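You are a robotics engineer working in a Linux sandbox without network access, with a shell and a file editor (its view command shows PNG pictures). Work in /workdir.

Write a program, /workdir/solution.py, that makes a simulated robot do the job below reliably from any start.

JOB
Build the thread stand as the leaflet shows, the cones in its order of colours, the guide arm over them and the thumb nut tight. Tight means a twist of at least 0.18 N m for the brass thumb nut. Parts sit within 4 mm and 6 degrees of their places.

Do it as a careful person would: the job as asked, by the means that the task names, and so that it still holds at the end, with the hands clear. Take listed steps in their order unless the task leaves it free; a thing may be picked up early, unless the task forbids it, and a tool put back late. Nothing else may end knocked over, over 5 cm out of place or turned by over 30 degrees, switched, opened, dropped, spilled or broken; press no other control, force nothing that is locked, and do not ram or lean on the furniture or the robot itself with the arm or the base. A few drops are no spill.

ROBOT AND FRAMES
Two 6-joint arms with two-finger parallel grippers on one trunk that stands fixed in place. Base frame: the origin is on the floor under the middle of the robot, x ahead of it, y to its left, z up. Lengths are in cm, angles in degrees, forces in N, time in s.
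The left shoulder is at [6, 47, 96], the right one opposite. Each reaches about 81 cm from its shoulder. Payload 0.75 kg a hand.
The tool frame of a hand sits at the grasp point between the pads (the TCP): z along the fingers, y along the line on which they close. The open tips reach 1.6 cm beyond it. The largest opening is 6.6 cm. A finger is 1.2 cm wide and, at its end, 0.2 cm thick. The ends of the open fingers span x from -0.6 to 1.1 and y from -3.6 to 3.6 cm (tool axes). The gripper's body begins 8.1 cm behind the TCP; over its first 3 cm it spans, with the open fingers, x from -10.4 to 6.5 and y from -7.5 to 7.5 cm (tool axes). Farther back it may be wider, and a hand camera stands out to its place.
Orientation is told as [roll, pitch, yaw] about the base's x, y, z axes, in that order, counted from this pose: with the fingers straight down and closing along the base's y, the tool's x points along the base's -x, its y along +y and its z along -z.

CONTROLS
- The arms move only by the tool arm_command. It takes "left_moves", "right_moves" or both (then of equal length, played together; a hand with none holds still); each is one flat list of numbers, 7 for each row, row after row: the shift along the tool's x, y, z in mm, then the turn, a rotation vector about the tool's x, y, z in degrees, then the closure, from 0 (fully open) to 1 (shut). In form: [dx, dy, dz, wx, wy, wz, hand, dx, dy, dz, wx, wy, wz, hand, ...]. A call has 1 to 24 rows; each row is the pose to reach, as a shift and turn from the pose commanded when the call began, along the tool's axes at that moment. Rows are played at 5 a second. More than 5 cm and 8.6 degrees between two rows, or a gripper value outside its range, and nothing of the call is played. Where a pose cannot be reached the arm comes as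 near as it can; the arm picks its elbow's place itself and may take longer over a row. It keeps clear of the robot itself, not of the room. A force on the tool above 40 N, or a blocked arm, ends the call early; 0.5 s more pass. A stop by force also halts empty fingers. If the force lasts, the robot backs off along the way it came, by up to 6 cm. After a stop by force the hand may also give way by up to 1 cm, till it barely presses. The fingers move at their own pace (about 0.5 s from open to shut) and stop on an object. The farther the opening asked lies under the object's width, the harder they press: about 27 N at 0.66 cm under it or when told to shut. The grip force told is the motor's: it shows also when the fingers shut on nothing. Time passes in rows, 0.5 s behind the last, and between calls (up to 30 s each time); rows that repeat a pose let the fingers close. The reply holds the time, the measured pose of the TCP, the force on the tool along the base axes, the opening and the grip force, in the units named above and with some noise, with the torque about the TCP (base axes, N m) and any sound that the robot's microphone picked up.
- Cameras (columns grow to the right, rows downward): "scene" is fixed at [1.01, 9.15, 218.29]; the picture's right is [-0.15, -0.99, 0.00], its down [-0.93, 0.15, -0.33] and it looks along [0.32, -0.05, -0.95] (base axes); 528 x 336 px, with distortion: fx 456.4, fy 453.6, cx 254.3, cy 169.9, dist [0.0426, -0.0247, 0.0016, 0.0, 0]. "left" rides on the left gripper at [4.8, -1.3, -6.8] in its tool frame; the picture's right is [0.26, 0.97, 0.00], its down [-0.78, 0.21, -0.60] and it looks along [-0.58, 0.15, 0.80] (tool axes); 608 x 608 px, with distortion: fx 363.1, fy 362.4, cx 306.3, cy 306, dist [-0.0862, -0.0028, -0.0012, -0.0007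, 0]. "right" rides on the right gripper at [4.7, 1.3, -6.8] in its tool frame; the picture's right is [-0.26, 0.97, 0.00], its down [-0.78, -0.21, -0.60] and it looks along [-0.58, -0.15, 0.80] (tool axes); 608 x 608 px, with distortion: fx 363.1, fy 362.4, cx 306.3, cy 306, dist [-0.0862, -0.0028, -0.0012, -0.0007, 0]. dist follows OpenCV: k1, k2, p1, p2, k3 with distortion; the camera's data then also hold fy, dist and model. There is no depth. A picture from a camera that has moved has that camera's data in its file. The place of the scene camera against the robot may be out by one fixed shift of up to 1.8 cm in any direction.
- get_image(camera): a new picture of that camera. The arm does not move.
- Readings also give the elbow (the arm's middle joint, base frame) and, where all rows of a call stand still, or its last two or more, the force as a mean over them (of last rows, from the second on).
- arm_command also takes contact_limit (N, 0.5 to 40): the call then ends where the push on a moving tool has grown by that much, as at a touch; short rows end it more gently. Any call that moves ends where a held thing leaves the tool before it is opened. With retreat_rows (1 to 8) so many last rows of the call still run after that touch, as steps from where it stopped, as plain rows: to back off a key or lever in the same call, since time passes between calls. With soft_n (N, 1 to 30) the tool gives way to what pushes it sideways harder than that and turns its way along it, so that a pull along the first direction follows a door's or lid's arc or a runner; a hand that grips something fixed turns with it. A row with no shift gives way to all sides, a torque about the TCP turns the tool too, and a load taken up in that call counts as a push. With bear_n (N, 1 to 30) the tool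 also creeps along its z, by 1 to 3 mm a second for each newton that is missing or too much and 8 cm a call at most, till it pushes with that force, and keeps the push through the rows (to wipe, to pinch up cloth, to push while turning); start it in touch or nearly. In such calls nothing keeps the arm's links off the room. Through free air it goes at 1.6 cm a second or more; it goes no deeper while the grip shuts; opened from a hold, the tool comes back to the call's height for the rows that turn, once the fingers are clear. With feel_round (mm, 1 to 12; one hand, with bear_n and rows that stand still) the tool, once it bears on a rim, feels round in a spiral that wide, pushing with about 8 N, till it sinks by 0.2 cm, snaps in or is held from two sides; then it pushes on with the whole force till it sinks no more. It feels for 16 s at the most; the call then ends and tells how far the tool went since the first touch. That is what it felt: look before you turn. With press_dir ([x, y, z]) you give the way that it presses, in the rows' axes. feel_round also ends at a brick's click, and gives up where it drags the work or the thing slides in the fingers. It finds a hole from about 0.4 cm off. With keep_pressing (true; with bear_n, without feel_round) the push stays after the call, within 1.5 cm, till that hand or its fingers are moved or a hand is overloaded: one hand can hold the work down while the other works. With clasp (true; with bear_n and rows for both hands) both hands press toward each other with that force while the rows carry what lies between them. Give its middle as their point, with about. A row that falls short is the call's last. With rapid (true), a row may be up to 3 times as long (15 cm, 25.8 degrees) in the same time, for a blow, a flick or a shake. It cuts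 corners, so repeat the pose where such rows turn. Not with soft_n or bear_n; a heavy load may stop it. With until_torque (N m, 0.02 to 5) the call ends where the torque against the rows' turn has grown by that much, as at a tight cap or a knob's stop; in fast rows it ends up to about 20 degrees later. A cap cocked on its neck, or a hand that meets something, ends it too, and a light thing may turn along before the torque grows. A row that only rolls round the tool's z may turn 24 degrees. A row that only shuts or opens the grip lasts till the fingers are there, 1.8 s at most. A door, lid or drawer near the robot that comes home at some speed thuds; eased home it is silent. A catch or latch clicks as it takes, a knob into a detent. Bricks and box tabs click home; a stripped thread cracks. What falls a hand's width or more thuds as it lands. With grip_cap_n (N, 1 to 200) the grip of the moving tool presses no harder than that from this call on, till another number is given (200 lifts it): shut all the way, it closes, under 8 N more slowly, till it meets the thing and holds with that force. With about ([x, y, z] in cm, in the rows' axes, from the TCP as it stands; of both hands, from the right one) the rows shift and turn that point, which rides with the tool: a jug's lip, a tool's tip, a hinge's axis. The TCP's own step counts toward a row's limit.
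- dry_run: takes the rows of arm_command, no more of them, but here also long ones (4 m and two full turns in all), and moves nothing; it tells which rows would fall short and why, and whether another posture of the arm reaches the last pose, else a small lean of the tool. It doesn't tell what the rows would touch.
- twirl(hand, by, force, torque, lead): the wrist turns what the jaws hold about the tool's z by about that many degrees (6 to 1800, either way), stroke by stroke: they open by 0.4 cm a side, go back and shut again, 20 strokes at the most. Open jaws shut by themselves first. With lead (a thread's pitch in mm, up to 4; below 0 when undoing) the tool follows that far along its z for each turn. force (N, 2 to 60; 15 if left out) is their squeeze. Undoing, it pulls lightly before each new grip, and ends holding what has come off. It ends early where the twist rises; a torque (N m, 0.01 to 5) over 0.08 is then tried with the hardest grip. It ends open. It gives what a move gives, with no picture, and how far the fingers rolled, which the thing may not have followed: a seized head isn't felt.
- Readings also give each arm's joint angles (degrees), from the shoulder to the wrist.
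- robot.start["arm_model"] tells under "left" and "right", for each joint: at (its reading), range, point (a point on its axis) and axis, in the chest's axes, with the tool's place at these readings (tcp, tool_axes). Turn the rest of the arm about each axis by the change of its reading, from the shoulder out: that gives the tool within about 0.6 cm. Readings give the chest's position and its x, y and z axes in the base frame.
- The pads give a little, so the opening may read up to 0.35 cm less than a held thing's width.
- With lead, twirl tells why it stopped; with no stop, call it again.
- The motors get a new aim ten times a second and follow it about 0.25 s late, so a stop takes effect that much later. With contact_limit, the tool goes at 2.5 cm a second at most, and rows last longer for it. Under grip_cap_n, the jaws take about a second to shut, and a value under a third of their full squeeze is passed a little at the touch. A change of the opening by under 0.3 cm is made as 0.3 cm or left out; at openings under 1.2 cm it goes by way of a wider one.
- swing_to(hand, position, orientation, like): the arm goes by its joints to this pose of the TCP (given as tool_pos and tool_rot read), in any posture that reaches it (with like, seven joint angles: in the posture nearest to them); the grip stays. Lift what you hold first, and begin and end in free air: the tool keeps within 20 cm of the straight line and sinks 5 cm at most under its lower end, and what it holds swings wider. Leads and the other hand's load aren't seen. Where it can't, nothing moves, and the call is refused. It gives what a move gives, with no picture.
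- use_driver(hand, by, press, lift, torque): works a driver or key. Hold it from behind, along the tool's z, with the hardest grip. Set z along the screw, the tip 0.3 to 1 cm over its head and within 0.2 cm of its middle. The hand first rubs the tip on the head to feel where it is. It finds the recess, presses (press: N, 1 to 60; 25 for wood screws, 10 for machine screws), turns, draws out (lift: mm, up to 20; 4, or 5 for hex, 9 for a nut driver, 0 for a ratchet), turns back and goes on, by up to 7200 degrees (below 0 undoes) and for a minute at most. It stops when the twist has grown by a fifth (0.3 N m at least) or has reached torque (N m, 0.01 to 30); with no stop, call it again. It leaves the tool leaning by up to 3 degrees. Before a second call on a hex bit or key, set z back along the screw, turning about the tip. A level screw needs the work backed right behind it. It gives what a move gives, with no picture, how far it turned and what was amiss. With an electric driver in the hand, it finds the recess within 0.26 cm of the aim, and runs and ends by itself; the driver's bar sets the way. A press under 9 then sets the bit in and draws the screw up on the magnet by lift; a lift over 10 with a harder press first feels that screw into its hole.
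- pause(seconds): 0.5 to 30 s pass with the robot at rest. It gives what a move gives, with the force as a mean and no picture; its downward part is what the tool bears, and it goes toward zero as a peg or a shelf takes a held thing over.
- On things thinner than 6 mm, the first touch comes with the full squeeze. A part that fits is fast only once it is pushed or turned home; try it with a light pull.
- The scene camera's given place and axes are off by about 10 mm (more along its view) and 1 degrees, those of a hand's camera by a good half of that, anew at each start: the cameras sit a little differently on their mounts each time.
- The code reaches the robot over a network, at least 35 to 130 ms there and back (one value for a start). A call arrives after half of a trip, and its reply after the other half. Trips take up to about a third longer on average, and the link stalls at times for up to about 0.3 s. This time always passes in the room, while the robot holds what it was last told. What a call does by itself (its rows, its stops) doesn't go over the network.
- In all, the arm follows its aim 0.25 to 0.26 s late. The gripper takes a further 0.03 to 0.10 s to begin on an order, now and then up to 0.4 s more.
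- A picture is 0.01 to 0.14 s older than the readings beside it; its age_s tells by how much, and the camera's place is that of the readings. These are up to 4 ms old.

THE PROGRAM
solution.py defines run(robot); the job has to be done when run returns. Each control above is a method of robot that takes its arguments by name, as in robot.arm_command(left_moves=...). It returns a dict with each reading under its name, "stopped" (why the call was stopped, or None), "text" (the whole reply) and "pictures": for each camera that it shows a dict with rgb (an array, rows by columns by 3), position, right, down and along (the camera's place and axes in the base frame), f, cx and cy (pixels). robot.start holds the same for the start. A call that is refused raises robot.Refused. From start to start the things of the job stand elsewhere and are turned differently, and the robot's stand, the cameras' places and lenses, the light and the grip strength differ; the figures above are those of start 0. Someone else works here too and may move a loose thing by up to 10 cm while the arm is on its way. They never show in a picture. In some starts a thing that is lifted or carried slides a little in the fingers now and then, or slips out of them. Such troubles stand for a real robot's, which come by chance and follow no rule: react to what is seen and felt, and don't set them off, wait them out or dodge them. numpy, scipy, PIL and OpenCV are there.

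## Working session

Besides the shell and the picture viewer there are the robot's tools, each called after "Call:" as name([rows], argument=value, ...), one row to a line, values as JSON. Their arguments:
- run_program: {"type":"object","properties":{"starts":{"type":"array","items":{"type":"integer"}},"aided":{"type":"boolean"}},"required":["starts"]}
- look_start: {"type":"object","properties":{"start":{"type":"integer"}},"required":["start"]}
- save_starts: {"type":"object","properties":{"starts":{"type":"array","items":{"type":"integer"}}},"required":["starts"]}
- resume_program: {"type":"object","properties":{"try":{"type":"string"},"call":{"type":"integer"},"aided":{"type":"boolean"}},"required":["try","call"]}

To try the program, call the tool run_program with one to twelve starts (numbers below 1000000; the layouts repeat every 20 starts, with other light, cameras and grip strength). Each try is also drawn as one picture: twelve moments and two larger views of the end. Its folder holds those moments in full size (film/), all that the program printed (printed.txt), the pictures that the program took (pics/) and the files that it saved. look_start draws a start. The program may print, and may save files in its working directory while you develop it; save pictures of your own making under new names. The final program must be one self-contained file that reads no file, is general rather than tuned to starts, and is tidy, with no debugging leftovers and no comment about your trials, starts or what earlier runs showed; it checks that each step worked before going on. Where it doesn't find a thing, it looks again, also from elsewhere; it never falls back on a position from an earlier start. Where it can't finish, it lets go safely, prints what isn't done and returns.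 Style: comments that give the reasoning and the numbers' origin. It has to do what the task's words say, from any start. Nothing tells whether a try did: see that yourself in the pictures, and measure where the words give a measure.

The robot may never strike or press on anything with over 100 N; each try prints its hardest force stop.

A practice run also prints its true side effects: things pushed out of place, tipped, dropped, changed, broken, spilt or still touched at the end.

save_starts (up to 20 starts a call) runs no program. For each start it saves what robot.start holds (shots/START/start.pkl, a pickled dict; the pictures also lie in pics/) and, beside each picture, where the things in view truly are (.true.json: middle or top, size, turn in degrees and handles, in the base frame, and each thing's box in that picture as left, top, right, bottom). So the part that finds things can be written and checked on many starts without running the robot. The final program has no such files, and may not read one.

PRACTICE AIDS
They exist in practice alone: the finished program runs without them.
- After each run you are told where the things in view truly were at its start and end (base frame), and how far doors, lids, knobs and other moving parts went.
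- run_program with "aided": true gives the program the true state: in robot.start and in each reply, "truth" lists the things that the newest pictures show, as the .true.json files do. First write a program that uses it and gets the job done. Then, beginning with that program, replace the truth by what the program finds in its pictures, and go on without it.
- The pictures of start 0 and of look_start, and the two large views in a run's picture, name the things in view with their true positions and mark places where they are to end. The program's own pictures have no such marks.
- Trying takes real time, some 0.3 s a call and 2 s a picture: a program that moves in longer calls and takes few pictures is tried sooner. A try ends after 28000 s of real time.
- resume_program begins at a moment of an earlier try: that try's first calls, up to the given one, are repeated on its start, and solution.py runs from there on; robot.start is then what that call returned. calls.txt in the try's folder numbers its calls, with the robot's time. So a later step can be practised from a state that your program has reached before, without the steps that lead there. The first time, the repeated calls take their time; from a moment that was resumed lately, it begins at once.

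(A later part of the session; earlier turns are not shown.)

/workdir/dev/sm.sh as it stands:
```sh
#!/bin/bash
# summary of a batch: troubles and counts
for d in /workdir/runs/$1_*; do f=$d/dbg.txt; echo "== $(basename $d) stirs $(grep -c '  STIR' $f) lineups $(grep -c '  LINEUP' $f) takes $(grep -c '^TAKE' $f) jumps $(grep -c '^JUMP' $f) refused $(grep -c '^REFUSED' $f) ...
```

```bash
cd /workdir; cat dev/dbg.py; cat dev/t4.py; dev/sm.sh 028
```

```text
import pickle, time, traceback, os
np.set_printoptions(precision=2, suppress=True, linewidth=200)
LOG = open("dbg.txt", "w")
def say(*a): print(*a, file=LOG, flush=True)
class Rec:
    def __init__(self, robot):
        self._r = robot; self.start = robot.start; self.Refused = robot.Refused; self.pics = 0
        self.log = [("start", {}, self._strip(robot.start))]
    def _strip(self, r):
        r = dict(r)
        if r.get("pictures"): r["pictures"] = {c: {k: v for k, v in p.items() if k != "rgb"} for c, p in r["pictures"].items()}
        return r
    def __getattr__(self, name):
        f = getattr(self._r, name)
        def call(**kw):
            try: r = f(**kw)
            except self.Refused as e:
                self.log.append((name, kw, {"refused": str(e)})); say("REFUSED", name, e); raise
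            self.log.append((name, kw, self._strip(r)))
            if r.get("stopped"): say("STOPPED", r["stopped"])
            snd = [l for l in r.get("text", "").splitlines() if "sound" in l.lower() or "heard" in l.lower()]
            if snd: say("SOUND", snd)
            return r
        return call
REC = [None]
BASE_CALL = [0]
def nth(): return sum("refused" not in l[2] for l in REC[0].log) - 1 + BASE_CALL[0]
def wrap(cls, name, before=None, after=None):
    f = getattr(cls, name)
    def g(self, *a, **k):
        if before: before(self, *a, **k)
        try: r = f(self, *a, **k)
        except Trouble as e:
            if not getattr(e, "told", 0): e.told = 1; say("TROUBLE in", name, nth(), type(e).__name__, e)
            raise
        if after: after(self, r, *a, **k)
        return r
    setattr(cls, name, g)
def tag(t): return t if isinstance(t, str) else t.kind.name[:4] + str(t.slot.start // 6 - 8)
def dbg_overlay(shot):
    im = shot.view.rgb.astype(np.uint8)
    for t, f in shot.fits.items():
        if not hasattr(f, "edges"): continue
        ok = t in shot.seen or t == "fingers"
        for p, s in list(zip(f.edges.motion(f.place)[0], f.edges.support))[::2]:
            cv2.circle(im, tuple(np.round(p * 8).astype(int)), 5, ((0, 255, 0) if s > .4 else (255, 0, 0)) if ok else (0, 120, 255), -1, cv2.LINE_AA, 3)
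    return np.ascontiguousarray(im[::-1, ::-1, ::-1])
SHOTS, LAST = [0], []
def after_take_in(sc, r, shot):
    LAST[:] = LAST[-1:] + [(shot, SHOTS[0] + 1)]
    SHOTS[0] += 1; cv2.imwrite("o%03d.jpg" % SHOTS[0], dbg_overlay(shot), [cv2.IMWRITE_JPEG_QUALITY, 88])
    if not shot.arm.load and not any(a.load for a in sc.arms) or shot.missed: say("    o%d %s" % (SHOTS[0], shot.arm.side[0]), " ".join("%s%s %.2f/%.2f/%.0f/%.1f" % ("+" if t in shot.seen else "-", tag(t), f.support, f.contrast, f.blur, getattr(f, "surprise", 9))
        for t, f in shot.fits.items() if t != "fingers" and f.in_view and t in sc.things and (t.holder or t in shot.missed or (t in shot.seen and f.surprise > 3.5))))
wrap(Scene, "take_in", after=after_take_in)
def state(arm):
    r = [l[2] for l in REC[0].log[-4:] if "clock" in l[2] and arm.side + "_width" in l[2]]
    r = r[-1] if r else None
    return "" if r is None else "t%.0f F%s M%s w%.2f g%.0f" % (r["clock"], r[arm.side + "_wrist_force"], r[arm.side + "_torque"], r[arm.side + "_width"], r[arm.side + "_grasp_force"])
def after_line(arm, r, goal, *a, **k):
    m = arm.miss(goal, arm.load.place[:3, 3] if arm.load else PAD); say("   #%d line %s z%.1f miss" % (nth(), arm.side[0], goal[2, 3]), m[:3], m[3:] / DEG, state(arm))
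wrap(Arm, "line", after=after_line)
wrap(Arm, "swing", after=lambda arm, r, q, *a: say("   #%d swing %s" % (nth(), arm.side[0]), np.round(q), "miss", arm.q - q))
wrap(Arm, "set_opening", after=lambda arm, r, w, **k: say("   #%d open %s %.1f" % (nth(), arm.side[0], w), state(arm)))
def after_check(job, r, arm, *a, **k):
    t = arm.load; ax = t.place[:3, 2]
    for sh, n in LAST[-2:]:
        if t in sh.fits: cv2.imwrite("o%03d.jpg" % n, dbg_overlay(sh), [cv2.IMWRITE_JPEG_QUALITY, 88])
    say("   held #%d" % nth(), " ".join("o%d%s%s%.2f/%.0f/%.1f" % (n, sh.arm.side[0], "+" if t in sh.seen else "-", sh.fits[t].support, getattr(sh.fits[t], "blur", 0), sh.fits[t].surprise) for sh, n in LAST[-2:] if t in sh.fits), apply(t.place, arm.grip.point), "pitch %.1f roll %.1f" % (math.degrees(math.atan2(-ax[0], -ax[2])), math.degrees(math.asin(ax[1]))), "sd", np.sqrt(np.diag(job.belief.cov)[t.slot][:3]))
wrap(Hands, "check_load", after=after_check)
wrap(Hands, "offset", after=lambda job, r, t, s: say("   offset", r[0], "lean %.1f" % r[1], "yaw %.1f" % wrapped(bearing((inv(s.at(0)) @ t.world)[:3, 0]), t.kind.symmetry or 1e-9), "entry %.2f height %.2f" % (s.entry, s.height)))
wrap(Hands, "take", before=lambda job, t, s, *a, **k: say("TAKE #%d" % nth(), tag(t), t.place[:3, 3], s.arm.side, "tilt", s.tilt, "heading %.0f" % s.heading, "grip", s.grip.point, "cost %.1f" % s.cost, "cpu %.0f" % time.process_time()))
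wrap(Hands, "put", before=lambda job, seat, s, *a, **k: say("PUT #%d" % nth(), seat.place[:3, 3], "heading %.0f" % s.heading, "cost %.1f" % s.cost, "watcher", bool(job.watcher)))
wrap(Scene, "has_jumped", after=lambda sc, r, shots, t, j: r and say("JUMP #%d" % nth(), tag(t)))
wrap(Hands, "watch_anew", before=lambda job, seat, s: say("ANEW #%d" % nth(), job.blind_side(s.arm.load, seat)), after=lambda job, r, seat, s: say("   now", job.blind_side(s.arm.load, seat), bool(job.watcher)))
wrap(Hands, "line_up", before=lambda job, seat, s, h, aside: say("  LINEUP #%d" % nth(), aside))
for _n in ("enter", "travel"): wrap(Hands, _n)
def _ck(job, kind): job.call("pause", seconds=0.5); checkpoint(kind.name.split()[-1], job); say("HUES", job.scene.leaflet_hues, [unit(c.hue + 1e-9) for c in job.scene.all(CONE)]) if kind is SPINDLE else None
wrap(Job, "install", before=_ck)
def _tg(job): job.call("pause", seconds=0.5); checkpoint("tighten", job)
wrap(Job, "tighten", before=_tg)
wrap(Job, "lose", before=lambda job, t: say("LOSE", tag(t), t.world[:3, 3]))
wrap(Job, "best_relay", after=lambda job, r, t, *a, **k: say("RELAY", tag(t), t.place[:3, 3], "%.1f" % r[0], r[1] and r[1].place[:3, 3]))
wrap(Thing, "move_to", before=lambda t, p, *a: None if t.holder else say("MOVED", tag(t), t.place[:3, 3], p[:3, 3]))
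TW = []
wrap(Spanner, "turn_to", after=lambda sp, r, *a: TW.append(r))
def _true_nut():
    for n, k, r in REC[0].log[::-1]:
        t = [t for t in r.get("truth") or [] if "nut" in t["name"]]
        if t: return t[0]["yaw"], t[0]["centre"]
wrap(Spanner, "stroke", before=lambda sp, *a: TW.clear(), after=lambda sp, r, first, idle: say("STROKE #%d" % nth(), first, "twist %.2f gap %.2f" % r, np.array([t - i for t, i in zip(TW[1:], idle[first:])]), _true_nut()))
wrap(Spanner, "screw_down", before=lambda sp: say("SPANNER", sp.arm.side, sp.tilt, sp.marks))
wrap(Hands, "stir", before=lambda job, seat, s, h: say("  STIR #%d %.2f" % (nth(), h)))
real_run = run
def main(robot): real_run(robot)
_print = print
def print(*a, **k):
    if "file" not in k: say("PRINT #%d" % nth(), *a); _print("#%d" % nth(), *a)
    else: _print(*a, **k)
def run(robot):
    REC[0] = Rec(robot)
    try: main(REC[0])
    except Exception as e:
        tb = " < ".join("%s:%d" % (f.name, f.lineno) for f in traceback.extract_tb(e.__traceback__)[::-1] if f.name != "g")
        say("CRASH", repr(e), tb); print("CRASH", repr(e), tb)
    finally:
        pickle.dump(REC[0].log, open("log.pkl", "wb")); say("END calls", nth(), "pics", SHOTS[0], "cpu %.0f" % time.process_time(), "rss", __import__("resource").getrusage(0).ru_maxrss // 1024)
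wrap(Hands, "look", before=lambda job, *a: [sh.view.maps.clear() for sh, n in LAST])
class _P(pickle.Pickler):
    def persistent_id(self, o):
        if isinstance(o, Kind): return ("kind", [k for k, v in globals().items() if v is o and k.isupper()][0])
        if isinstance(o, Grip):
            for k, gs in GRIPS.items():
                if o in gs: return ("grip", self.persistent_id(k)[1], gs.index(o))
        if isinstance(o, Rec): return ("robot",)
        if isinstance(o, type) and o.__module__ == __name__: return ("cls", o.__name__)
class _U(pickle.Unpickler):
    def persistent_load(self, p):
        return REC[0] if p[0] == "robot" else GRIPS[globals()[p[1]]][p[2]] if p[0] == "grip" else globals()[p[1]]
def checkpoint(name, *objs):
    with open("ck_%s.pkl" % name, "wb") as f: _P(f).dump(objs)
    say("CHECKPOINT", name, "call", nth())
def restore(path, call): BASE_CALL[0] = call; return _U(open(path, "rb")).load()
os.makedirs("snap", exist_ok=True)
SEAT = [None]
def _snap(job, arm, watcher=None, *a, **k):
    if "line" in arm.__dict__: return
    with open("snap/%d.pkl" % nth(), "wb") as f: _P(f).dump((job, arm, watcher, a, k, SEAT[0], SHOTS[0]))
wrap(Hands, "check_load", before=_snap)
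wrap(Hands, "put", before=lambda job, seat, *a, **k: SEAT.__setitem__(0, seat))
wrap(Hands, "take", before=lambda job, *a, **k: SEAT.__setitem__(0, None))
import glob,pickle,sys,os
import numpy as np
for d in sorted(glob.glob('/workdir/runs/0*')):
    if not os.path.exists(d+'/log.pkl'): continue
    log=pickle.load(open(d+'/log.pkl','rb'))
    g=[max([r.get(s+'_grasp_force',0) for n,k,r in log]) for s in ('left','right')]
    last={}; first={}
    for n,k,r in log:
        for t in r.get('truth') or []:
            last[t['name']]=t; first.setdefault(t['name'],t)
    out=''
    if 'square mast' in last and 'brass thumb nut' in last and last['brass thumb nut']['centre'][2]>95:
        m=np.array(first['square mast']['centre']); o=np.array([round(m[0]/5)*5+.5, round((m[1]+34.5)/5)*5, 0])
        out=' '.join('%s %s %.0f'%(n[:8],np.round(np.array(last[n]['centre'])-o-off,2),last[n]['yaw']) for n,off in (('square mast',[0,0,86]),('thread guide arm',[-2.75,0,94.9]),('brass thumb nut',[0,0,96.5])))
    print(os.path.basename(d),g,out)
== 028_start100 stirs 1 lineups 17 takes 17 jumps 2 refused 2 END calls 1112 pics 320 cpu 314 rss 235
== 028_start103 stirs 4 lineups 17 takes 17 jumps 1 refused 2 END calls 1165 pics 332 cpu 322 rss 232
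== 028_start105 stirs 3 lineups 20 takes 17 jumps 4 refused 1 END calls 1031 pics 322 cpu 335 rss 233
== 028_start106 stirs 4 lineups 16 takes 16 jumps 3 refused 1 END calls 995 pics 287 cpu 308 rss 230
== 028_start112 stirs 2 lineups 17 takes 17 jumps 8 refused 0 END calls 956 pics 302 cpu 308 rss 240
== 028_start114 stirs 0 lineups 16 takes 15 jumps 3 refused 0 END calls 922 pics 272 cpu 294 rss 233
== 028_start115 stirs 0 lineups 16 takes 15 jumps 3 refused 0 END calls 907 pics 272 cpu 281 rss 230
== 028_start116 stirs 0 lineups 16 takes 15 jumps 0 refused 0 END calls 872 pics 265 cpu 280 rss 229
== 028_start118 stirs 0 lineups 16 takes 15 jumps 0 refused 0 END calls 911 pics 276 cpu 292 rss 233
== 028_start119 stirs 1 lineups 16 takes 15 jumps 1 refused 1 END calls 913 pics 274 cpu 275 rss 227
```

```bash
cd /workdir; cat src/b_shapes.py; cat src/f_arm.py
```

```text
# ---------------------------------------------------------------------------------------------
# Shapes: the edges a thing shows from a viewpoint, and the volume by which it hides others
# ---------------------------------------------------------------------------------------------

CIRCLE = np.c_[np.cos(np.arange(32) * math.pi / 16), np.sin(np.arange(32) * math.pi / 16)]


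def oblong(x0, x1, y0, y1):
    return np.array([[x1, y0], [x1, y1], [x0, y1], [x0, y0]], float)


SQUARE = oblong(-1, 1, -1, 1)


def ring(outline, z):
    return np.c_[outline, np.full(len(outline), float(z))]


def rounded(corners, radius, inset=0.0):
    """A convex polygon (anticlockwise) with rounded corners, drawn in by `inset`."""
    corners, out = np.asarray(corners, float), []
    for before, corner, after in zip(np.roll(corners, 1, 0), corners, np.roll(corners, -1, 0)):
        n1, n2 = (unit([d[1], -d[0]]) for d in (corner - before, after - corner))
        centre = corner - radius * (n1 + n2) / (1 + n1 @ n2)
        out += [centre + (radius - inset) * unit(n1 + s * (n2 - n1)) for s in np.linspace(0, 1, 6)]
    return np.array(out)


class Shape:
    """Edge samples with their two faces' normals, and convex pieces for the hiding test."""

    def __init__(self, spacing=0.31, rough=0.02):
        """`spacing` is in cm between samples (3 to 14 pixels in the hand cameras); `rough` is how far an edge
        may show from where it is modelled, through rounded corners, gloss or a soft outline."""
        self.spacing, self.rough, self.pieces = spacing, rough, []
        self.points, self.steps, self.left, self.right = (np.zeros((0, 3)) for _ in range(4))
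        self.crease, self.sunk = np.zeros(0, bool), np.zeros(0)

    def loft(self, rings, creases=(), upright_creases=False, skip=()):
        """Join rings that run outward along the bottom, up the outside, inward and down the bore."""
        rings = np.array(rings, float)
        turned = np.roll(rings, -1, 1)
        normals = np.cross(turned[:-1] - rings[1:], turned[1:] - rings[:-1])
        normals /= np.linalg.norm(normals, axis=2, keepdims=True) + 1e-12
        level = np.broadcast_to(UP, (1,) + rings.shape[1:])
        normals = np.concatenate([-level, normals, level])
        heights = rings[:, :, 2].mean(1)
        for k in range(len(rings)):
            if k not in skip:
                # An edge inside a bore's mouth is in view if the spot straight above it is.
                sunk = heights[:k + 1].max() - heights[k]
                self.add_edges(rings[k], turned[k], normals[k], normals[k + 1], k in creases, sunk)
            if k and heights[k] > heights[k - 1] + 1e-3:
                self.add_edges(rings[k - 1], rings[k], np.roll(normals[k], 1, 0), normals[k], upright_creases, 0.0)
                planes, corners = np.vstack([normals[k], UP, -UP]), np.vstack(rings[k - 1:k + 1])
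                self.pieces.append((planes, (corners @ planes.T).max(0), corners))
        self.centre = (self.points.min(0) + self.points.max(0)) / 2
        self.radius = np.linalg.norm(self.points - self.centre, axis=1).max()
        return self

    def lathe(self, profile, at=(0, 0), outline=CIRCLE, **marks):
        return self.loft([ring(outline * r + at, z) for r, z in profile], **marks)

    def block(self, x0, x1, y0, y1, z0, z1, **marks):
        return self.loft([ring(oblong(x0, x1, y0, y1), z) for z in (z0, z1)], **marks)

    def add_edges(self, a, b, left, right, crease, sunk):
        count = np.ceil(np.linalg.norm(b - a, axis=1) / self.spacing).astype(int)
        i = np.repeat(np.arange(len(a)), count)
        steps = (b - a)[i] / count[i, None]
        number = np.arange(len(i)) - np.repeat(np.cumsum(count) - count, count) + 0.5
        self.points = np.vstack([self.points, a[i] + number[:, None] * steps])
        self.steps = np.vstack([self.steps, steps])
        self.left, self.right = np.vstack([self.left, left[i]]), np.vstack([self.right, right[i]])
        self.crease, self.sunk = np.r_[self.crease, np.full(len(i), crease)], np.r_[self.sunk, np.full(len(i), sunk)]

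    def showing(self, eye):
        """The samples that face an eye given in the shape's frame, and which of them are outline."""
        ray = eye - self.points
        left, right = (ray * self.left).sum(1) > 0, (ray * self.right).sum(1) > 0
        index = np.flatnonzero((left != right) | (self.crease & left))
        return index, (left != right)[index]

    def hides(self, eye, points, margin):
        """Which points lie behind the shape, grown by `margin` (all in the shape's frame)."""
        hidden, rays = np.zeros(len(points), bool), points - eye
        nearest = np.clip(rays @ (self.centre - eye) / (rays * rays).sum(1), 0, 1)[:, None] * rays + eye
        near = np.flatnonzero(np.linalg.norm(nearest - self.centre, axis=1) < self.radius + 0.2 + abs(margin))
        for planes, offsets, _ in self.pieces if len(near) else ():
            gap = offsets + margin - planes @ eye
            if margin < 0:
                gap[-2:] -= 0.9 * margin  # pieces that are stacked must not part
            rate = rays[near] @ planes.T
            t = gap / np.where(np.abs(rate) < 1e-9, 1e-9, rate)
            hidden[near] |= np.where(rate < 0, t, 0).max(1) < np.where(rate >= 0, t, 1).min(1)
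        return hidden


def cylinder(radius, z0, z1, x=0.0, y=0.0):
    return pose(None, [x, y, (z0 + z1) / 2]), [0, 0, (z1 - z0) / 2, radius]


def cuboid(x0, x1, y0, y1, z0, z1, frame=np.eye(4)):
    return frame @ pose(None, [(x0 + x1) / 2, (y0 + y1) / 2, (z0 + z1) / 2]), [(x1 - x0) / 2, (y1 - y0) / 2, (z1 - z0) / 2, 0]


class Kind:
    """A sort of thing: its edges, its colour class, and the solids that the hands keep clear of.

    `symmetry` is the turn about its upright axis after which it looks the same (0: any turn)."""

    def __init__(self, name, paint, symmetry, shape, solids):
        self.name, self.paint, self.symmetry, self.shape, self.solids = name, paint, symmetry, shape, solids
        self.height = shape.points[:, 2].max()


# The kit's sizes, measured by fitting these outlines to close pictures of the parts. Each origin is in
# the middle of the underside, except where told.
PITCH, SOCKET_X, PLATE_TOP, BOSS_TOP, SOCKET_TOP = 9.5, 6.0, 1.0, 3.2, 5.2  # the base's holes end on its plate
RACK_FLOOR, RACK_TOP, RACK_SPINDLES, RACK_MAST = 0.6, 3.6, (7.5, 3.0, -1.5), -7.0
SPINDLE_TOP, MAST_SHOULDER, TENON_TOP, STUD_TOP, HUB_TOP = 9.5, 19.0, 20.75, 21.95, 1.8
DISH_FLOOR, DISH_TOP = 0.25, 1.6
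NUT_COLLAR, THREAD = 0.5, 0.1  # the collar slips over the stud before the thread (M6) takes hold
LEAFLET_FACE = pose(rot([0, 30.2 * DEG, 0]), [0, 0, 0.5])  # x into the sheet, z up along it
LEAFLET_WIDTH, LEAFLET_LENGTH = 42.0, 30.0


def base_kind():
    """Origin under the middle boss, x toward the socket."""
    corners = [(-3.88, 13.92), (-3.88, -13.92), (4.47, -13.92), (8.27, -2.86), (8.27, 2.86), (4.47, 13.92)]
    shape = Shape(0.4).loft([ring(rounded(corners, 1.9, inset), z) for inset, z in ((0, 0), (0, 0.8), (0.06, 0.94), (0.2, 1))])
    solids = [cuboid(-3.9, 5.5, -13.9, 13.9, 0, 1), cuboid(5.5, 8.3, -9, 9, 0, 1), cuboid(4.8, 7.2, -1.2, 1.2, 1, SOCKET_TOP)]
    for y in (-PITCH, 0, PITCH):
        shape.lathe([(1.4, 1), (1.2, BOSS_TOP), (0.54, BOSS_TOP), (0.43, 3.1), (0.43, 2.2)], (0, y), creases=(0, 1, 3), skip=(4,))
        solids.append(cylinder(1.35, 1, BOSS_TOP, 0, y))
    shape.lathe([(1.2, 1), (1.2, SOCKET_TOP), (0.7, SOCKET_TOP), (0.63, 5.1), (0.63, 4.2)], (SOCKET_X, 0), SQUARE,
                creases=(0, 1, 3), upright_creases=True, skip=(4,))
    return Kind("base", "slate", 360, shape, solids)


def guide_kind():
    """Origin under the hub's hole, x pointing away from the cross bar."""
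    stem, bar = (-5.3, -1.2, -0.6, 0.6, 0, 1.2), (-6.7, -5.3, -10.7, 10.7, 0, 1.2)
    shape = Shape().lathe([(1.2, 0), (1.2, HUB_TOP), (0.48, HUB_TOP), (0.43, 1.7), (0.43, 0.8)], outline=SQUARE,
                          creases=(1, 3), upright_creases=True, skip=(4,))
    shape.block(*stem, creases=(1,)).block(*bar, creases=(1,), upright_creases=True)
    for y in (-PITCH, 0, PITCH):
        shape.lathe([(0.49, 1.2), (0.49, 1.25)], (-SOCKET_X, y), CIRCLE[::2], creases=(1,), skip=(0,))
    return Kind("guide arm", "white", 360, shape, [cuboid(-1.2, 1.2, -1.2, 1.2, 0, HUB_TOP), cuboid(*stem), cuboid(*bar)])


def leaflet_kind():
    """Origin at the middle of the lower edge; the sheet leans back along x."""
    edge = oblong(-0.03, 0.03, -LEAFLET_WIDTH / 2, LEAFLET_WIDTH / 2)
    shape = Shape(0.8).loft([ring(edge, 0.5), ring(edge, 0.5) + LEAFLET_FACE[:3, 2] * LEAFLET_LENGTH])
    return Kind("leaflet", "white", 360, shape, [cuboid(-0.2, 0.6, -21.2, 21.2, 0, LEAFLET_LENGTH, LEAFLET_FACE),
                                                 cuboid(0, 19.3, -21, 21, 0, 0.5)])


BASE, GUIDE, LEAFLET = base_kind(), guide_kind(), leaflet_kind()
CROSS_BAR = Kind("cross bar", GUIDE.paint, 360, GUIDE.shape, GUIDE.solids[2:])
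RACK = Kind("rack", "vivid", 180, Shape(0.4).block(-2.2, 2.2, -10, 10, 0, RACK_TOP, creases=(0, 1), upright_creases=True),
            [cuboid(-2.2, 2.2, -10, 10, 0, RACK_TOP)])
# The rods' feet are left out: polished steel mirrors what it is near, and a hole's rim is easily taken for them.
SPINDLE = Kind("spindle", None, 0, Shape(0.2, 0.03).lathe([(0.4, 0), (0.4, 9.4), (0.3, SPINDLE_TOP)], creases=(2,), skip=(0,)),
               [cylinder(0.4, 0, SPINDLE_TOP)])
MAST = Kind("mast", None, 90,
            Shape(0.25, 0.04).lathe([(0.6, 0), (0.6, MAST_SHOULDER), (0.39, MAST_SHOULDER), (0.39, TENON_TOP)], outline=SQUARE,
                                    creases=(1, 3), upright_creases=True, skip=(0,)).lathe([(0.29, TENON_TOP), (0.29, STUD_TOP)], skip=(0,)),
            [cuboid(-0.6, 0.6, -0.6, 0.6, 0, MAST_SHOULDER), cylinder(0.45, MAST_SHOULDER, STUD_TOP)])
DISH = Kind("dish", "white", 0,
            Shape().lathe([(3, 0), (3, 0.46), (2.85, 0.46), (2.85, 0.25), (1, 0.25), (1, 1.6), (0.42, 1.6), (0.42, 0.6)],
                          creases=(1, 5, 6), skip=(2, 3, 4, 7)),
            [cylinder(3, 0, 0.35), cylinder(1, 0, 1.6)])
SLEEVE = Kind("sleeve", "black", 0,
              Shape(0.25).lathe([(1.54, 0), (1.64, 0.15), (1.37, 2.96), (1.22, 3.18), (0.44, 3.18), (0.44, 2.2)], creases=(4,), skip=(5,)),
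              [cylinder(1.6, 0, 3.2)])
CONE = Kind("cone", "vivid", 0,
            Shape(rough=0.04).lathe([(2.05, 0), (2.05, 0.67), (2.58, 0.91), (2.8, 1.46), (2.04, 8.45), (1.75, 8.97), (1.34, 9.07), (1.29, 10),
                           (0.99, 10), (0.99, 9)], creases=(1, 6, 7, 8), skip=(9,)),
            [cylinder(2.8, 0, 4), cylinder(2.5, 4, 6.5), cylinder(2.25, 6.5, 9), cylinder(1.3, 9, 10)])
NUT = Kind("thumb nut", "vivid", 0,
           Shape().lathe([(0.7, 0), (0.7, 0.45), (1.22, 0.45), (1.37, 0.58), (1.37, 1.18), (1.22, 1.42), (0.31, 1.42), (0.31, 0.4)],
                         creases=(6,), skip=(7,)),
           [cylinder(1.4, 0, 1.42)])


def finger_shape(side):
    """A finger in the tool's frame, y counted from its pad: a wedge that bulges behind its middle."""
    rings = [[(1.9, 0.6, -8.1), (1.9, 2.8, -8.1), (-1.9, 2.8, -8.1), (-1.9, 0.3, -8.1)],
             [(2.7, 0.65, -5.5), (2.5, 2.9, -5.5), (-2.7, 2.9, -5.5), (-2.7, 0.6, -5.5)],
             [(2.1, 0.6, -4), (1.97, 2.61, -4), (-2.17, 2.61, -4), (-2.17, 0.55, -4)],
             [(0.83, 0, 1.66), (0.83, 0.17, 1.66), (-0.16, 0.17, 1.63), (-0.16, 0, 1.63)]]
    rings = (np.array(rings) * [1, side, 1])[:, ::side]
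    return Shape().loft(rings[2:], skip=(0,)), Shape().loft(rings)


FINGER_TIPS, FINGERS = zip(finger_shape(1), finger_shape(-1))
# The rest of the hand as blocks in the tool's frame: rail, hand camera, the block opposite it, and wrist.
HAND_BLOCKS = [(-2.8, 2.8, -7.5, 7.5, -11, -8.1), (4, 6.6, -2.9, 2.9, -9.2, -6.4), (-10.5, -3, -2.7, 2.7, -14.6, -9.4),
               (-3.2, 3.2, -3.2, 3.2, -23, -11)]
HAND = Shape(2.0)
for hand_block in HAND_BLOCKS:
    HAND.block(*hand_block)


# ---------------------------------------------------------------------------------------------
# Moving an arm. The joints are soft and stick, so commands are worked out joint by joint.
# ---------------------------------------------------------------------------------------------

class Trouble(Exception):
    """A step didn't go as planned; whoever catches it looks again and starts that step anew."""


class Slipped(Trouble):
    """The part is no longer in the hand."""


class Refusal(Trouble):
    """The robot wouldn't take a call, and nothing has moved."""


OPEN = 6.6  # the largest opening


class Arm(ArmModel):
    def __init__(self, job, side):
        super().__init__(job.belief, job.robot.start, side)
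        self.job = job
        self.load, self.load_width, self.grip, self.source = None, 0.0, None, None  # the part in hand, and how it was taken
        self.views = 0  # how often the hand's camera has seen that part sit as it does
        self.eyes = []  # the places to which its camera has been sent
        self.bias = np.zeros((2, 6))  # what this arm's friction adds to band(), going down and going up
        self.way = np.zeros(6)  # the direction in which each joint last moved
        self.command, self.synced, self.closure = self.q + self.band(self.q, self.way), False, 0.0

    def band(self, q, way):
        """How far the command has to lead each joint (degrees) to move it `way`: gravity's sag and friction,
        as fitted to the readings of free moves. The shoulder's band alone is over 2 cm wide at the tool."""
        lever = self.kin.levers(q)
        sag = np.array([0, -0.07, -0.12, 0, -0.05, 0]) - np.array([0, 1.19, 0.36, 5.5, 2.5, 0]) * lever
        friction = np.array([0.15, 0.55 + 0.58 * abs(lever[1]), 0.42, 0.22, 0.25, 0.25])
        return sag + way * friction + self.bias[(way > 0).astype(int), np.arange(6)] * np.abs(way)

    def learn(self, before, free):
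        """After a free move, what the joints that moved lag their command by is their band."""
        moved = (np.abs(self.q - before) > 0.15) & (np.sign(self.q - before) == self.way)
        miss = np.where(moved, self.command - self.q - self.band(self.q, self.way), 0)
        if not self.synced:
            self.command = self.command - miss
        elif free and abs(self.q[4]) > 8 and np.abs(miss).max() < 1:
            self.bias[(self.way > 0).astype(int), np.arange(6)] += 0.4 * miss

    def steps(self, start, end, shift, turn):
        """Joint commands from one to another, so close that the tool goes at most so far (cm, degrees) between them."""
        twist = twist_between(self.kin.forward(start), self.kin.forward(end))
        count = max(np.linalg.norm(twist[:3]) / shift, np.linalg.norm(twist[3:]) / (turn * DEG), np.abs(end - start).max() / (2.5 * turn))
        return list(np.linspace(start, end, math.floor(count) + 2)[1:])

    def play(self, commands):
        """Run through joint commands, a row each (more where one would be too long), and give the reply."""
        commands = [step for a, b in zip([self.command] + commands, commands) for step in self.steps(a, b, 4.2, 7.8)]
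        for first in range(0, len(commands), 24):
            start, rows = self.kin.forward(self.command), []
            for command in commands[first:first + 24]:
                step = inv(start) @ self.kin.forward(command)
                rows += [*step[:3, 3] * 10, *rotvec(step[:3, :3]) / DEG, self.closure]
            reply = self.job.call("arm_command", **{self.side + "_moves": [float(v) for v in rows]})
            self.command = command
            if reply["stopped"]:
                self.stopped(reply)
        return reply

    def stopped(self, reply):
        """A call that ends early leaves the command near where the tool is; the next swing sets it anew."""
        self.command, self.synced = self.q + self.band(self.q, self.way), False
        self.check_grip()
        raise Trouble(f"the {self.side} arm was stopped: {reply['stopped']}")

    def check_grip(self):
        if self.load and self.width < self.load_width - min(0.6 * self.load_width, 0.8):
            raise Slipped(f"the {self.load.kind.name} slipped out of the {self.side} hand")

    def joints_along(self, A, B, like, splits=2):
        """The joints at pose B, led up to by those on the way from A where a joint has far to go."""
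        q = self.joints_for(B, like)
        if q is not None and np.abs(q - like).max() < 14:
            return [q]
        if q is None or not splits:
            raise Trouble(f"the {self.side} arm can't follow the path")
        half = nudged(A, twist_between(A, B) / 2)
        first = self.joints_along(A, half, like, splits - 1)
        return first + self.joints_along(half, B, first[-1], splits - 1)

    def follow(self, poses, free=True):
        """Lead the tool through true poses, one a row. A joint that has to turn round first gets a row in
        which only its command crosses the band, so that all joints start together and the path is straight."""
        before, path = self.q, [self.q]
        for A, B in zip([self.tool] + poses, poses):
            path += self.joints_along(A, B, path[-1])
        path, commands, command, way = np.array(path), [], self.command.copy(), self.way.copy()
        anchor = path[0].copy()  # where each joint is held by friction
        for k in range(1, len(path)):
            ahead = path[min(k + 2, len(path) - 1)] - anchor
            moving = np.abs(ahead) > 0.025
            turned = moving & (np.sign(ahead) != way)
            way = np.where(moving, np.sign(ahead), way)
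            if turned[1]:
                commands.append(np.where(moving, anchor + self.band(anchor, 0.9 * way), command))
            command = np.where(moving, path[k] + self.band(path[k], way), command)
            anchor = np.where(moving, way * np.maximum(way * path[k], way * anchor), anchor)
            commands.append(command)
        self.way = way
        reply = self.play(commands + commands[-1:])
        self.learn(before, free)
        return reply

    def line(self, goal, speed=8.0, free=True):
        """Go straight to a true pose at `speed` cm a second."""
        start = self.tool
        twist = twist_between(start, goal)
        rows = math.ceil(max(np.linalg.norm(twist[:3]) / (speed / 5), np.linalg.norm(twist[3:]) / (4 * DEG), 1))
        return self.follow([nudged(start, twist * k / rows) for k in range(1, rows + 1)], free)

    def rise(self, height, speed=5.0, free=False):
        """Go straight up. An arm that is too stretched for it also tips the hand toward level, which brings the wrist nearer."""
        for tip in (0, 2, 5, 9, 14):
            goal = raised(self.tool @ pose(None, PAD) @ pose(rot([0, -tip * DEG, 0])) @ pose(None, -PAD), height)
            if allowed(self, self.joints_for(goal)):
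                return self.line(goal, speed, free=free)

    def miss(self, goal, point=(0, 0, 0)):
        """The twist that still parts the tool from a goal, told at a point of the tool's frame."""
        at = pose(None, point)
        return twist_between(self.tool @ at, goal @ at)

    def sparing(self, goal, point):
        """The goal or, where the shoulder would have to turn round for a small step, the nearest pose without it.
        Crossing the shoulder's band shakes the other joints, and the wrist can put the point in place as well."""
        weights = np.array([1, 1, 0.4, 5, 5, 5])  # a degree of lean counts like 0.09 cm
        slope, miss = carried(self.kin.jacobian(self.q), self.tool[:3, :3] @ point), self.miss(goal, point)
        if not -0.6 < np.linalg.solve(slope, miss)[1] * self.way[1] < 0:
            return goal
        slope[:, 1] = 0
        step = np.linalg.lstsq(slope * weights[:, None], miss * weights, rcond=None)[0]
        return self.true_pose(self.q + step) if np.linalg.norm((miss - slope @ step) * weights) < 0.08 else goal

    def settle(self, goal, within=0.1, point=(0, 0, 0), speed=8.0, tries=4):
        """Go to a pose, and correct by the readings. Height counts less: it is the loosest and matters least.
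        Where a correction gains little, friction is higher than reckoned, and the next one aims beyond the goal."""
        aim, last = goal, np.inf
        for _ in range(tries):
            self.line(self.sparing(aim, point), speed)
            miss = np.linalg.norm(self.miss(goal, point) * [1, 1, 0.4, 8, 8, 8])
            if miss < within:
                return
            if 0.7 * last < miss < 0.6:
                aim = nudged(aim, 0.7 * self.miss(goal))
            last = miss

    def swing_command(self, q, start):
        way = np.where(np.abs(q - start) > 0.05, np.sign(q - start), self.way)
        return q + self.band(q, way), way

    def swing(self, q, splits=3):
        """Go by the joints. A swing that the robot refuses as a whole is asked for in halves."""
        before = self.q
        command, way = self.swing_command(q, before)
        if self.synced and min(before[2], q[2]) < 42 and min(before[4], q[4]) > 10:
            # A stretched arm reads its own friction and inertia as a great force, so it goes slowly, in rows.
            self.way = way
            self.play(self.steps(self.command, command, 2.4, 6) + [command])
            return self.learn(before, False)
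        T = self.kin.forward(command)
        try:
            reply = self.job.call("swing_to", hand=self.side, position=T[:3, 3].tolist(), orientation=to_rpy(T[:3, :3]).tolist(),
                                  like=np.insert(command, 2, 0).tolist())
        except Refusal:
            if not splits:
                raise
            self.swing((before + q) / 2, splits - 1)
            return self.swing(q, splits - 1)
        self.command, self.way, self.synced = command, way, True
        if reply["stopped"]:
            self.stopped(reply)
        self.learn(before, False)

    @property
    def opening(self):
        return OPEN * (1 - self.closure)

    def set_opening(self, width):
        """The fingers take 0.5 s for their whole way and may start 0.5 s late: three rows and the call's tail."""
        closure = float(np.clip(1 - width / OPEN, 0, 1))
        if abs(closure - self.closure) > 0.01:
            self.closure = closure
            self.play([self.command] * 3)
```

```bash
cd /workdir; export OMP_NUM_THREADS=1 OPENBLAS_NUM_THREADS=1; python dev/t4.py | tail -14; for s in 106 116 114; do echo == $s; grep -E "^(SPANNER|STROKE|PRINT)" runs/028_start$s/dbg.txt | tail -12; done; ls runs/028_start106 | grep -v '^o' | head -30
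```

```text
026_start53 [33.8, 33.7] 
026_start60 [0.3, 30.9] 
027_start44 [32.7, 32.8] square m [-0.1  0.   0. ] 0 thread g [-0.25  0.    0.  ] -91 brass th [-0.3  0.   0. ] 171
027_start53 [33.7, 33.7] square m [-0.1  0.   0. ] -1 thread g [-0.15  0.1   0.  ] -92 brass th [-0.2  0.   0. ] 107
028_start100 [32.8, 32.8] square m [-0.1  0.   0. ] -90 thread g [-0.25  0.1   0.  ] -91 brass th [-0.3  0.   0. ] 2
028_start103 [28.7, 29.0] square m [-0.1  0.   0. ] -90 thread g [-0.15  0.1   0.  ] -92 brass th [-0.2  0.   0. ] 167
028_start105 [21.0, 20.7] square m [-0.1  0.   0. ] 89 thread g [-0.15  0.    0.  ] -91 brass th [-0.2  0.   0. ] 140
028_start106 [22.9, 23.3] square m [-0.1  0.1  0. ] -90 thread g [-0.25  0.4   0.  ] -96 brass th [-0.3  0.1  0. ] -7
028_start112 [33.9, 33.6] square m [-0.1  0.   0. ] -91 thread g [-0.05  0.1   0.  ] -92 brass th [-0.1  0.   0. ] -87
028_start114 [23.8, 23.8] square m [0. 0. 0.] 1 thread g [-0.05  0.    0.  ] -89 brass th [-0.1  0.   0. ] 1
028_start115 [24.7, 24.8] square m [-0.1  0.   0. ] -90 thread g [-0.25  0.    0.  ] -91 brass th [-0.2  0.   0. ] -163
028_start116 [33.7, 33.7] square m [-0.1  0.   0. ] 0 thread g [-0.15  0.3   0.  ] -96 brass th [-0.2  0.   0. ] -141
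028_start118 [33.5, 33.8] square m [-0.1  0.   0. ] 0 thread g [-0.25  0.1   0.  ] -92 brass th [-0.2  0.   0. ] -124
028_start119 [33.7, 33.9] square m [-0.1  0.   0. ] -90 thread g [-0.15  0.1   0.  ] -91 brass th [-0.2  0.   0. ] 113
== 106
STROKE #871 0 twist 0.04 gap 0.23 [-0.02  0.02  0.05  0.05  0.08  0.01  0.06  0.01] (-65.0, [55.4, 5.0, 96.7])
STROKE #884 0 twist 0.03 gap 0.20 [0.03 0.05 0.02 0.   0.07 0.02 0.01 0.02] (-169.0, [55.5, 5.0, 96.6])
STROKE #897 0 twist 0.04 gap 0.17 [-0.04  0.08 -0.    0.01  0.04  0.04  0.02  0.05] (87.0, [55.5, 5.0, 96.6])
STROKE #910 0 twist 0.04 gap 0.14 [-0.01  0.03  0.03  0.08  0.08  0.02  0.03  0.02] (-18.0, [55.5, 5.0, 96.6])
STROKE #924 0 twist 0.03 gap 0.11 [0.   0.05 0.02 0.03 0.03 0.02 0.05 0.02] (-121.0, [55.5, 5.0, 96.5])
STROKE #938 0 twist 0.04 gap 0.08 [-0.01  0.03 -0.02  0.04  0.08  0.05  0.06 -0.01] (135.0, [55.5, 5.0, 96.5])
STROKE #952 0 twist 0.17 gap 0.05 [-0.02  0.03  0.02  0.05  0.1   0.11  0.18  0.29] (48.0, [55.3, 5.0, 96.5])
STROKE #963 2 twist 0.22 gap 0.04 [ 0.16  0.4   0.18  0.14 -0.36] (16.0, [55.2, 5.1, 96.5])
STROKE #974 2 twist 0.31 gap 0.04 [ 0.35  0.44  0.25  0.19 -0.37] (-7.0, [55.2, 5.2, 96.5])
STROKE #984 2 twist 0.20 gap 0.03 [ 0.28  0.12  0.11  0.3  -0.34] (-7.0, [55.2, 5.1, 96.5])
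PRINT #986 the thumb nut holds a twist of 0.26 N m
PRINT #995 the thread stand is built
== 116
STROKE #750 0 twist 0.04 gap 0.26 [0.05 0.01 0.01 0.06 0.06 0.   0.02 0.03 0.1 ] (-147.0, [50.2, 5.0, 96.7])
STROKE #764 0 twist 0.04 gap 0.24 [-0.    0.   -0.02  0.02 -0.    0.05  0.05 -0.01  0.09] (87.0, [50.3, 5.0, 96.6])
STROKE #778 0 twist 0.03 gap 0.20 [-0.03 -0.02  0.02 -0.01  0.    0.01  0.04  0.04  0.03] (-36.0, [50.2, 5.0, 96.6])
STROKE #793 0 twist 0.09 gap 0.17 [ 0.01 -0.02  0.    0.11  0.05  0.07  0.07  0.08  0.14] (-161.0, [50.3, 5.0, 96.6])
STROKE #807 0 twist 0.04 gap 0.13 [-0.01 -0.04 -0.03  0.08  0.01  0.06  0.06  0.05  0.  ] (74.0, [50.3, 5.0, 96.5])
STROKE #822 0 twist 0.02 gap 0.10 [-0.02  0.01 -0.01  0.05 -0.01  0.04  0.05  0.02 -0.02] (-52.0, [50.4, 5.0, 96.5])
STROKE #833 0 twist 0.19 gap 0.07 [0.01 0.07 0.19 0.5  0.01] (-105.0, [50.2, 5.0, 96.5])
STROKE #843 2 twist 0.17 gap 0.07 [ 0.17  0.15  0.18  0.18 -0.32] (-139.0, [50.2, 5.0, 96.5])
STROKE #853 2 twist 0.26 gap 0.06 [ 0.24  0.26  0.39  0.16 -0.28] (-140.0, [50.2, 5.0, 96.5])
STROKE #863 2 twist 0.23 gap 0.06 [ 0.24  0.19  0.37  0.12 -0.3 ] (-141.0, [50.3, 5.0, 96.5])
PRINT #865 the thumb nut holds a twist of 0.25 N m
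PRINT #872 the thread stand is built
== 114
STROKE #815 0 twist 0.04 gap 0.19 [ 0.02  0.    0.07  0.02  0.04 -0.01  0.02  0.11] (-145.0, [50.2, 5.1, 96.6])
STROKE #829 0 twist 0.05 gap 0.16 [0.01 0.   0.05 0.04 0.03 0.04 0.07 0.06] (95.0, [50.3, 5.0, 96.5])
STROKE #842 0 twist 0.13 gap 0.12 [ 0.   -0.    0.04  0.04  0.15  0.31 -0.26] (8.0, [50.4, 5.0, 96.5])
STROKE #852 2 twist 0.18 gap 0.09 [ 0.09  0.22  0.19  0.22 -0.28] (4.0, [50.4, 5.0, 96.5])
STROKE #863 2 twist 0.20 gap 0.08 [ 0.18  0.23  0.19  0.21 -0.27] (3.0, [50.3, 5.0, 96.5])
STROKE #873 2 twist 0.17 gap 0.08 [ 0.16  0.14  0.17  0.19 -0.27] (2.0, [50.4, 5.0, 96.5])
STROKE #883 2 twist 0.18 gap 0.08 [ 0.2   0.14  0.23  0.15 -0.27] (2.0, [50.4, 5.0, 96.5])
STROKE #893 2 twist 0.16 gap 0.08 [ 0.23  0.07  0.22  0.11 -0.18] (1.0, [50.4, 5.0, 96.5])
STROKE #903 2 twist 0.14 gap 0.08 [ 0.22  0.04  0.19  0.09 -0.35] (1.0, [50.3, 5.0, 96.5])
STROKE #913 2 twist 0.12 gap 0.09 [ 0.18  0.    0.27  0.04 -0.25] (1.0, [50.4, 5.0, 96.5])
PRINT #915 the thumb nut holds a twist of 0.19 N m
PRINT #922 the thread stand is built
calls.txt
ck_arm.pkl
ck_cone.pkl
ck_dish.pkl
ck_mast.pkl
ck_nut.pkl
ck_sleeve.pkl
ck_spindle.pkl
ck_tighten.pkl
dbg.txt
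film
film.png
log.pkl
pics
printed.txt
snap
solution.py
```

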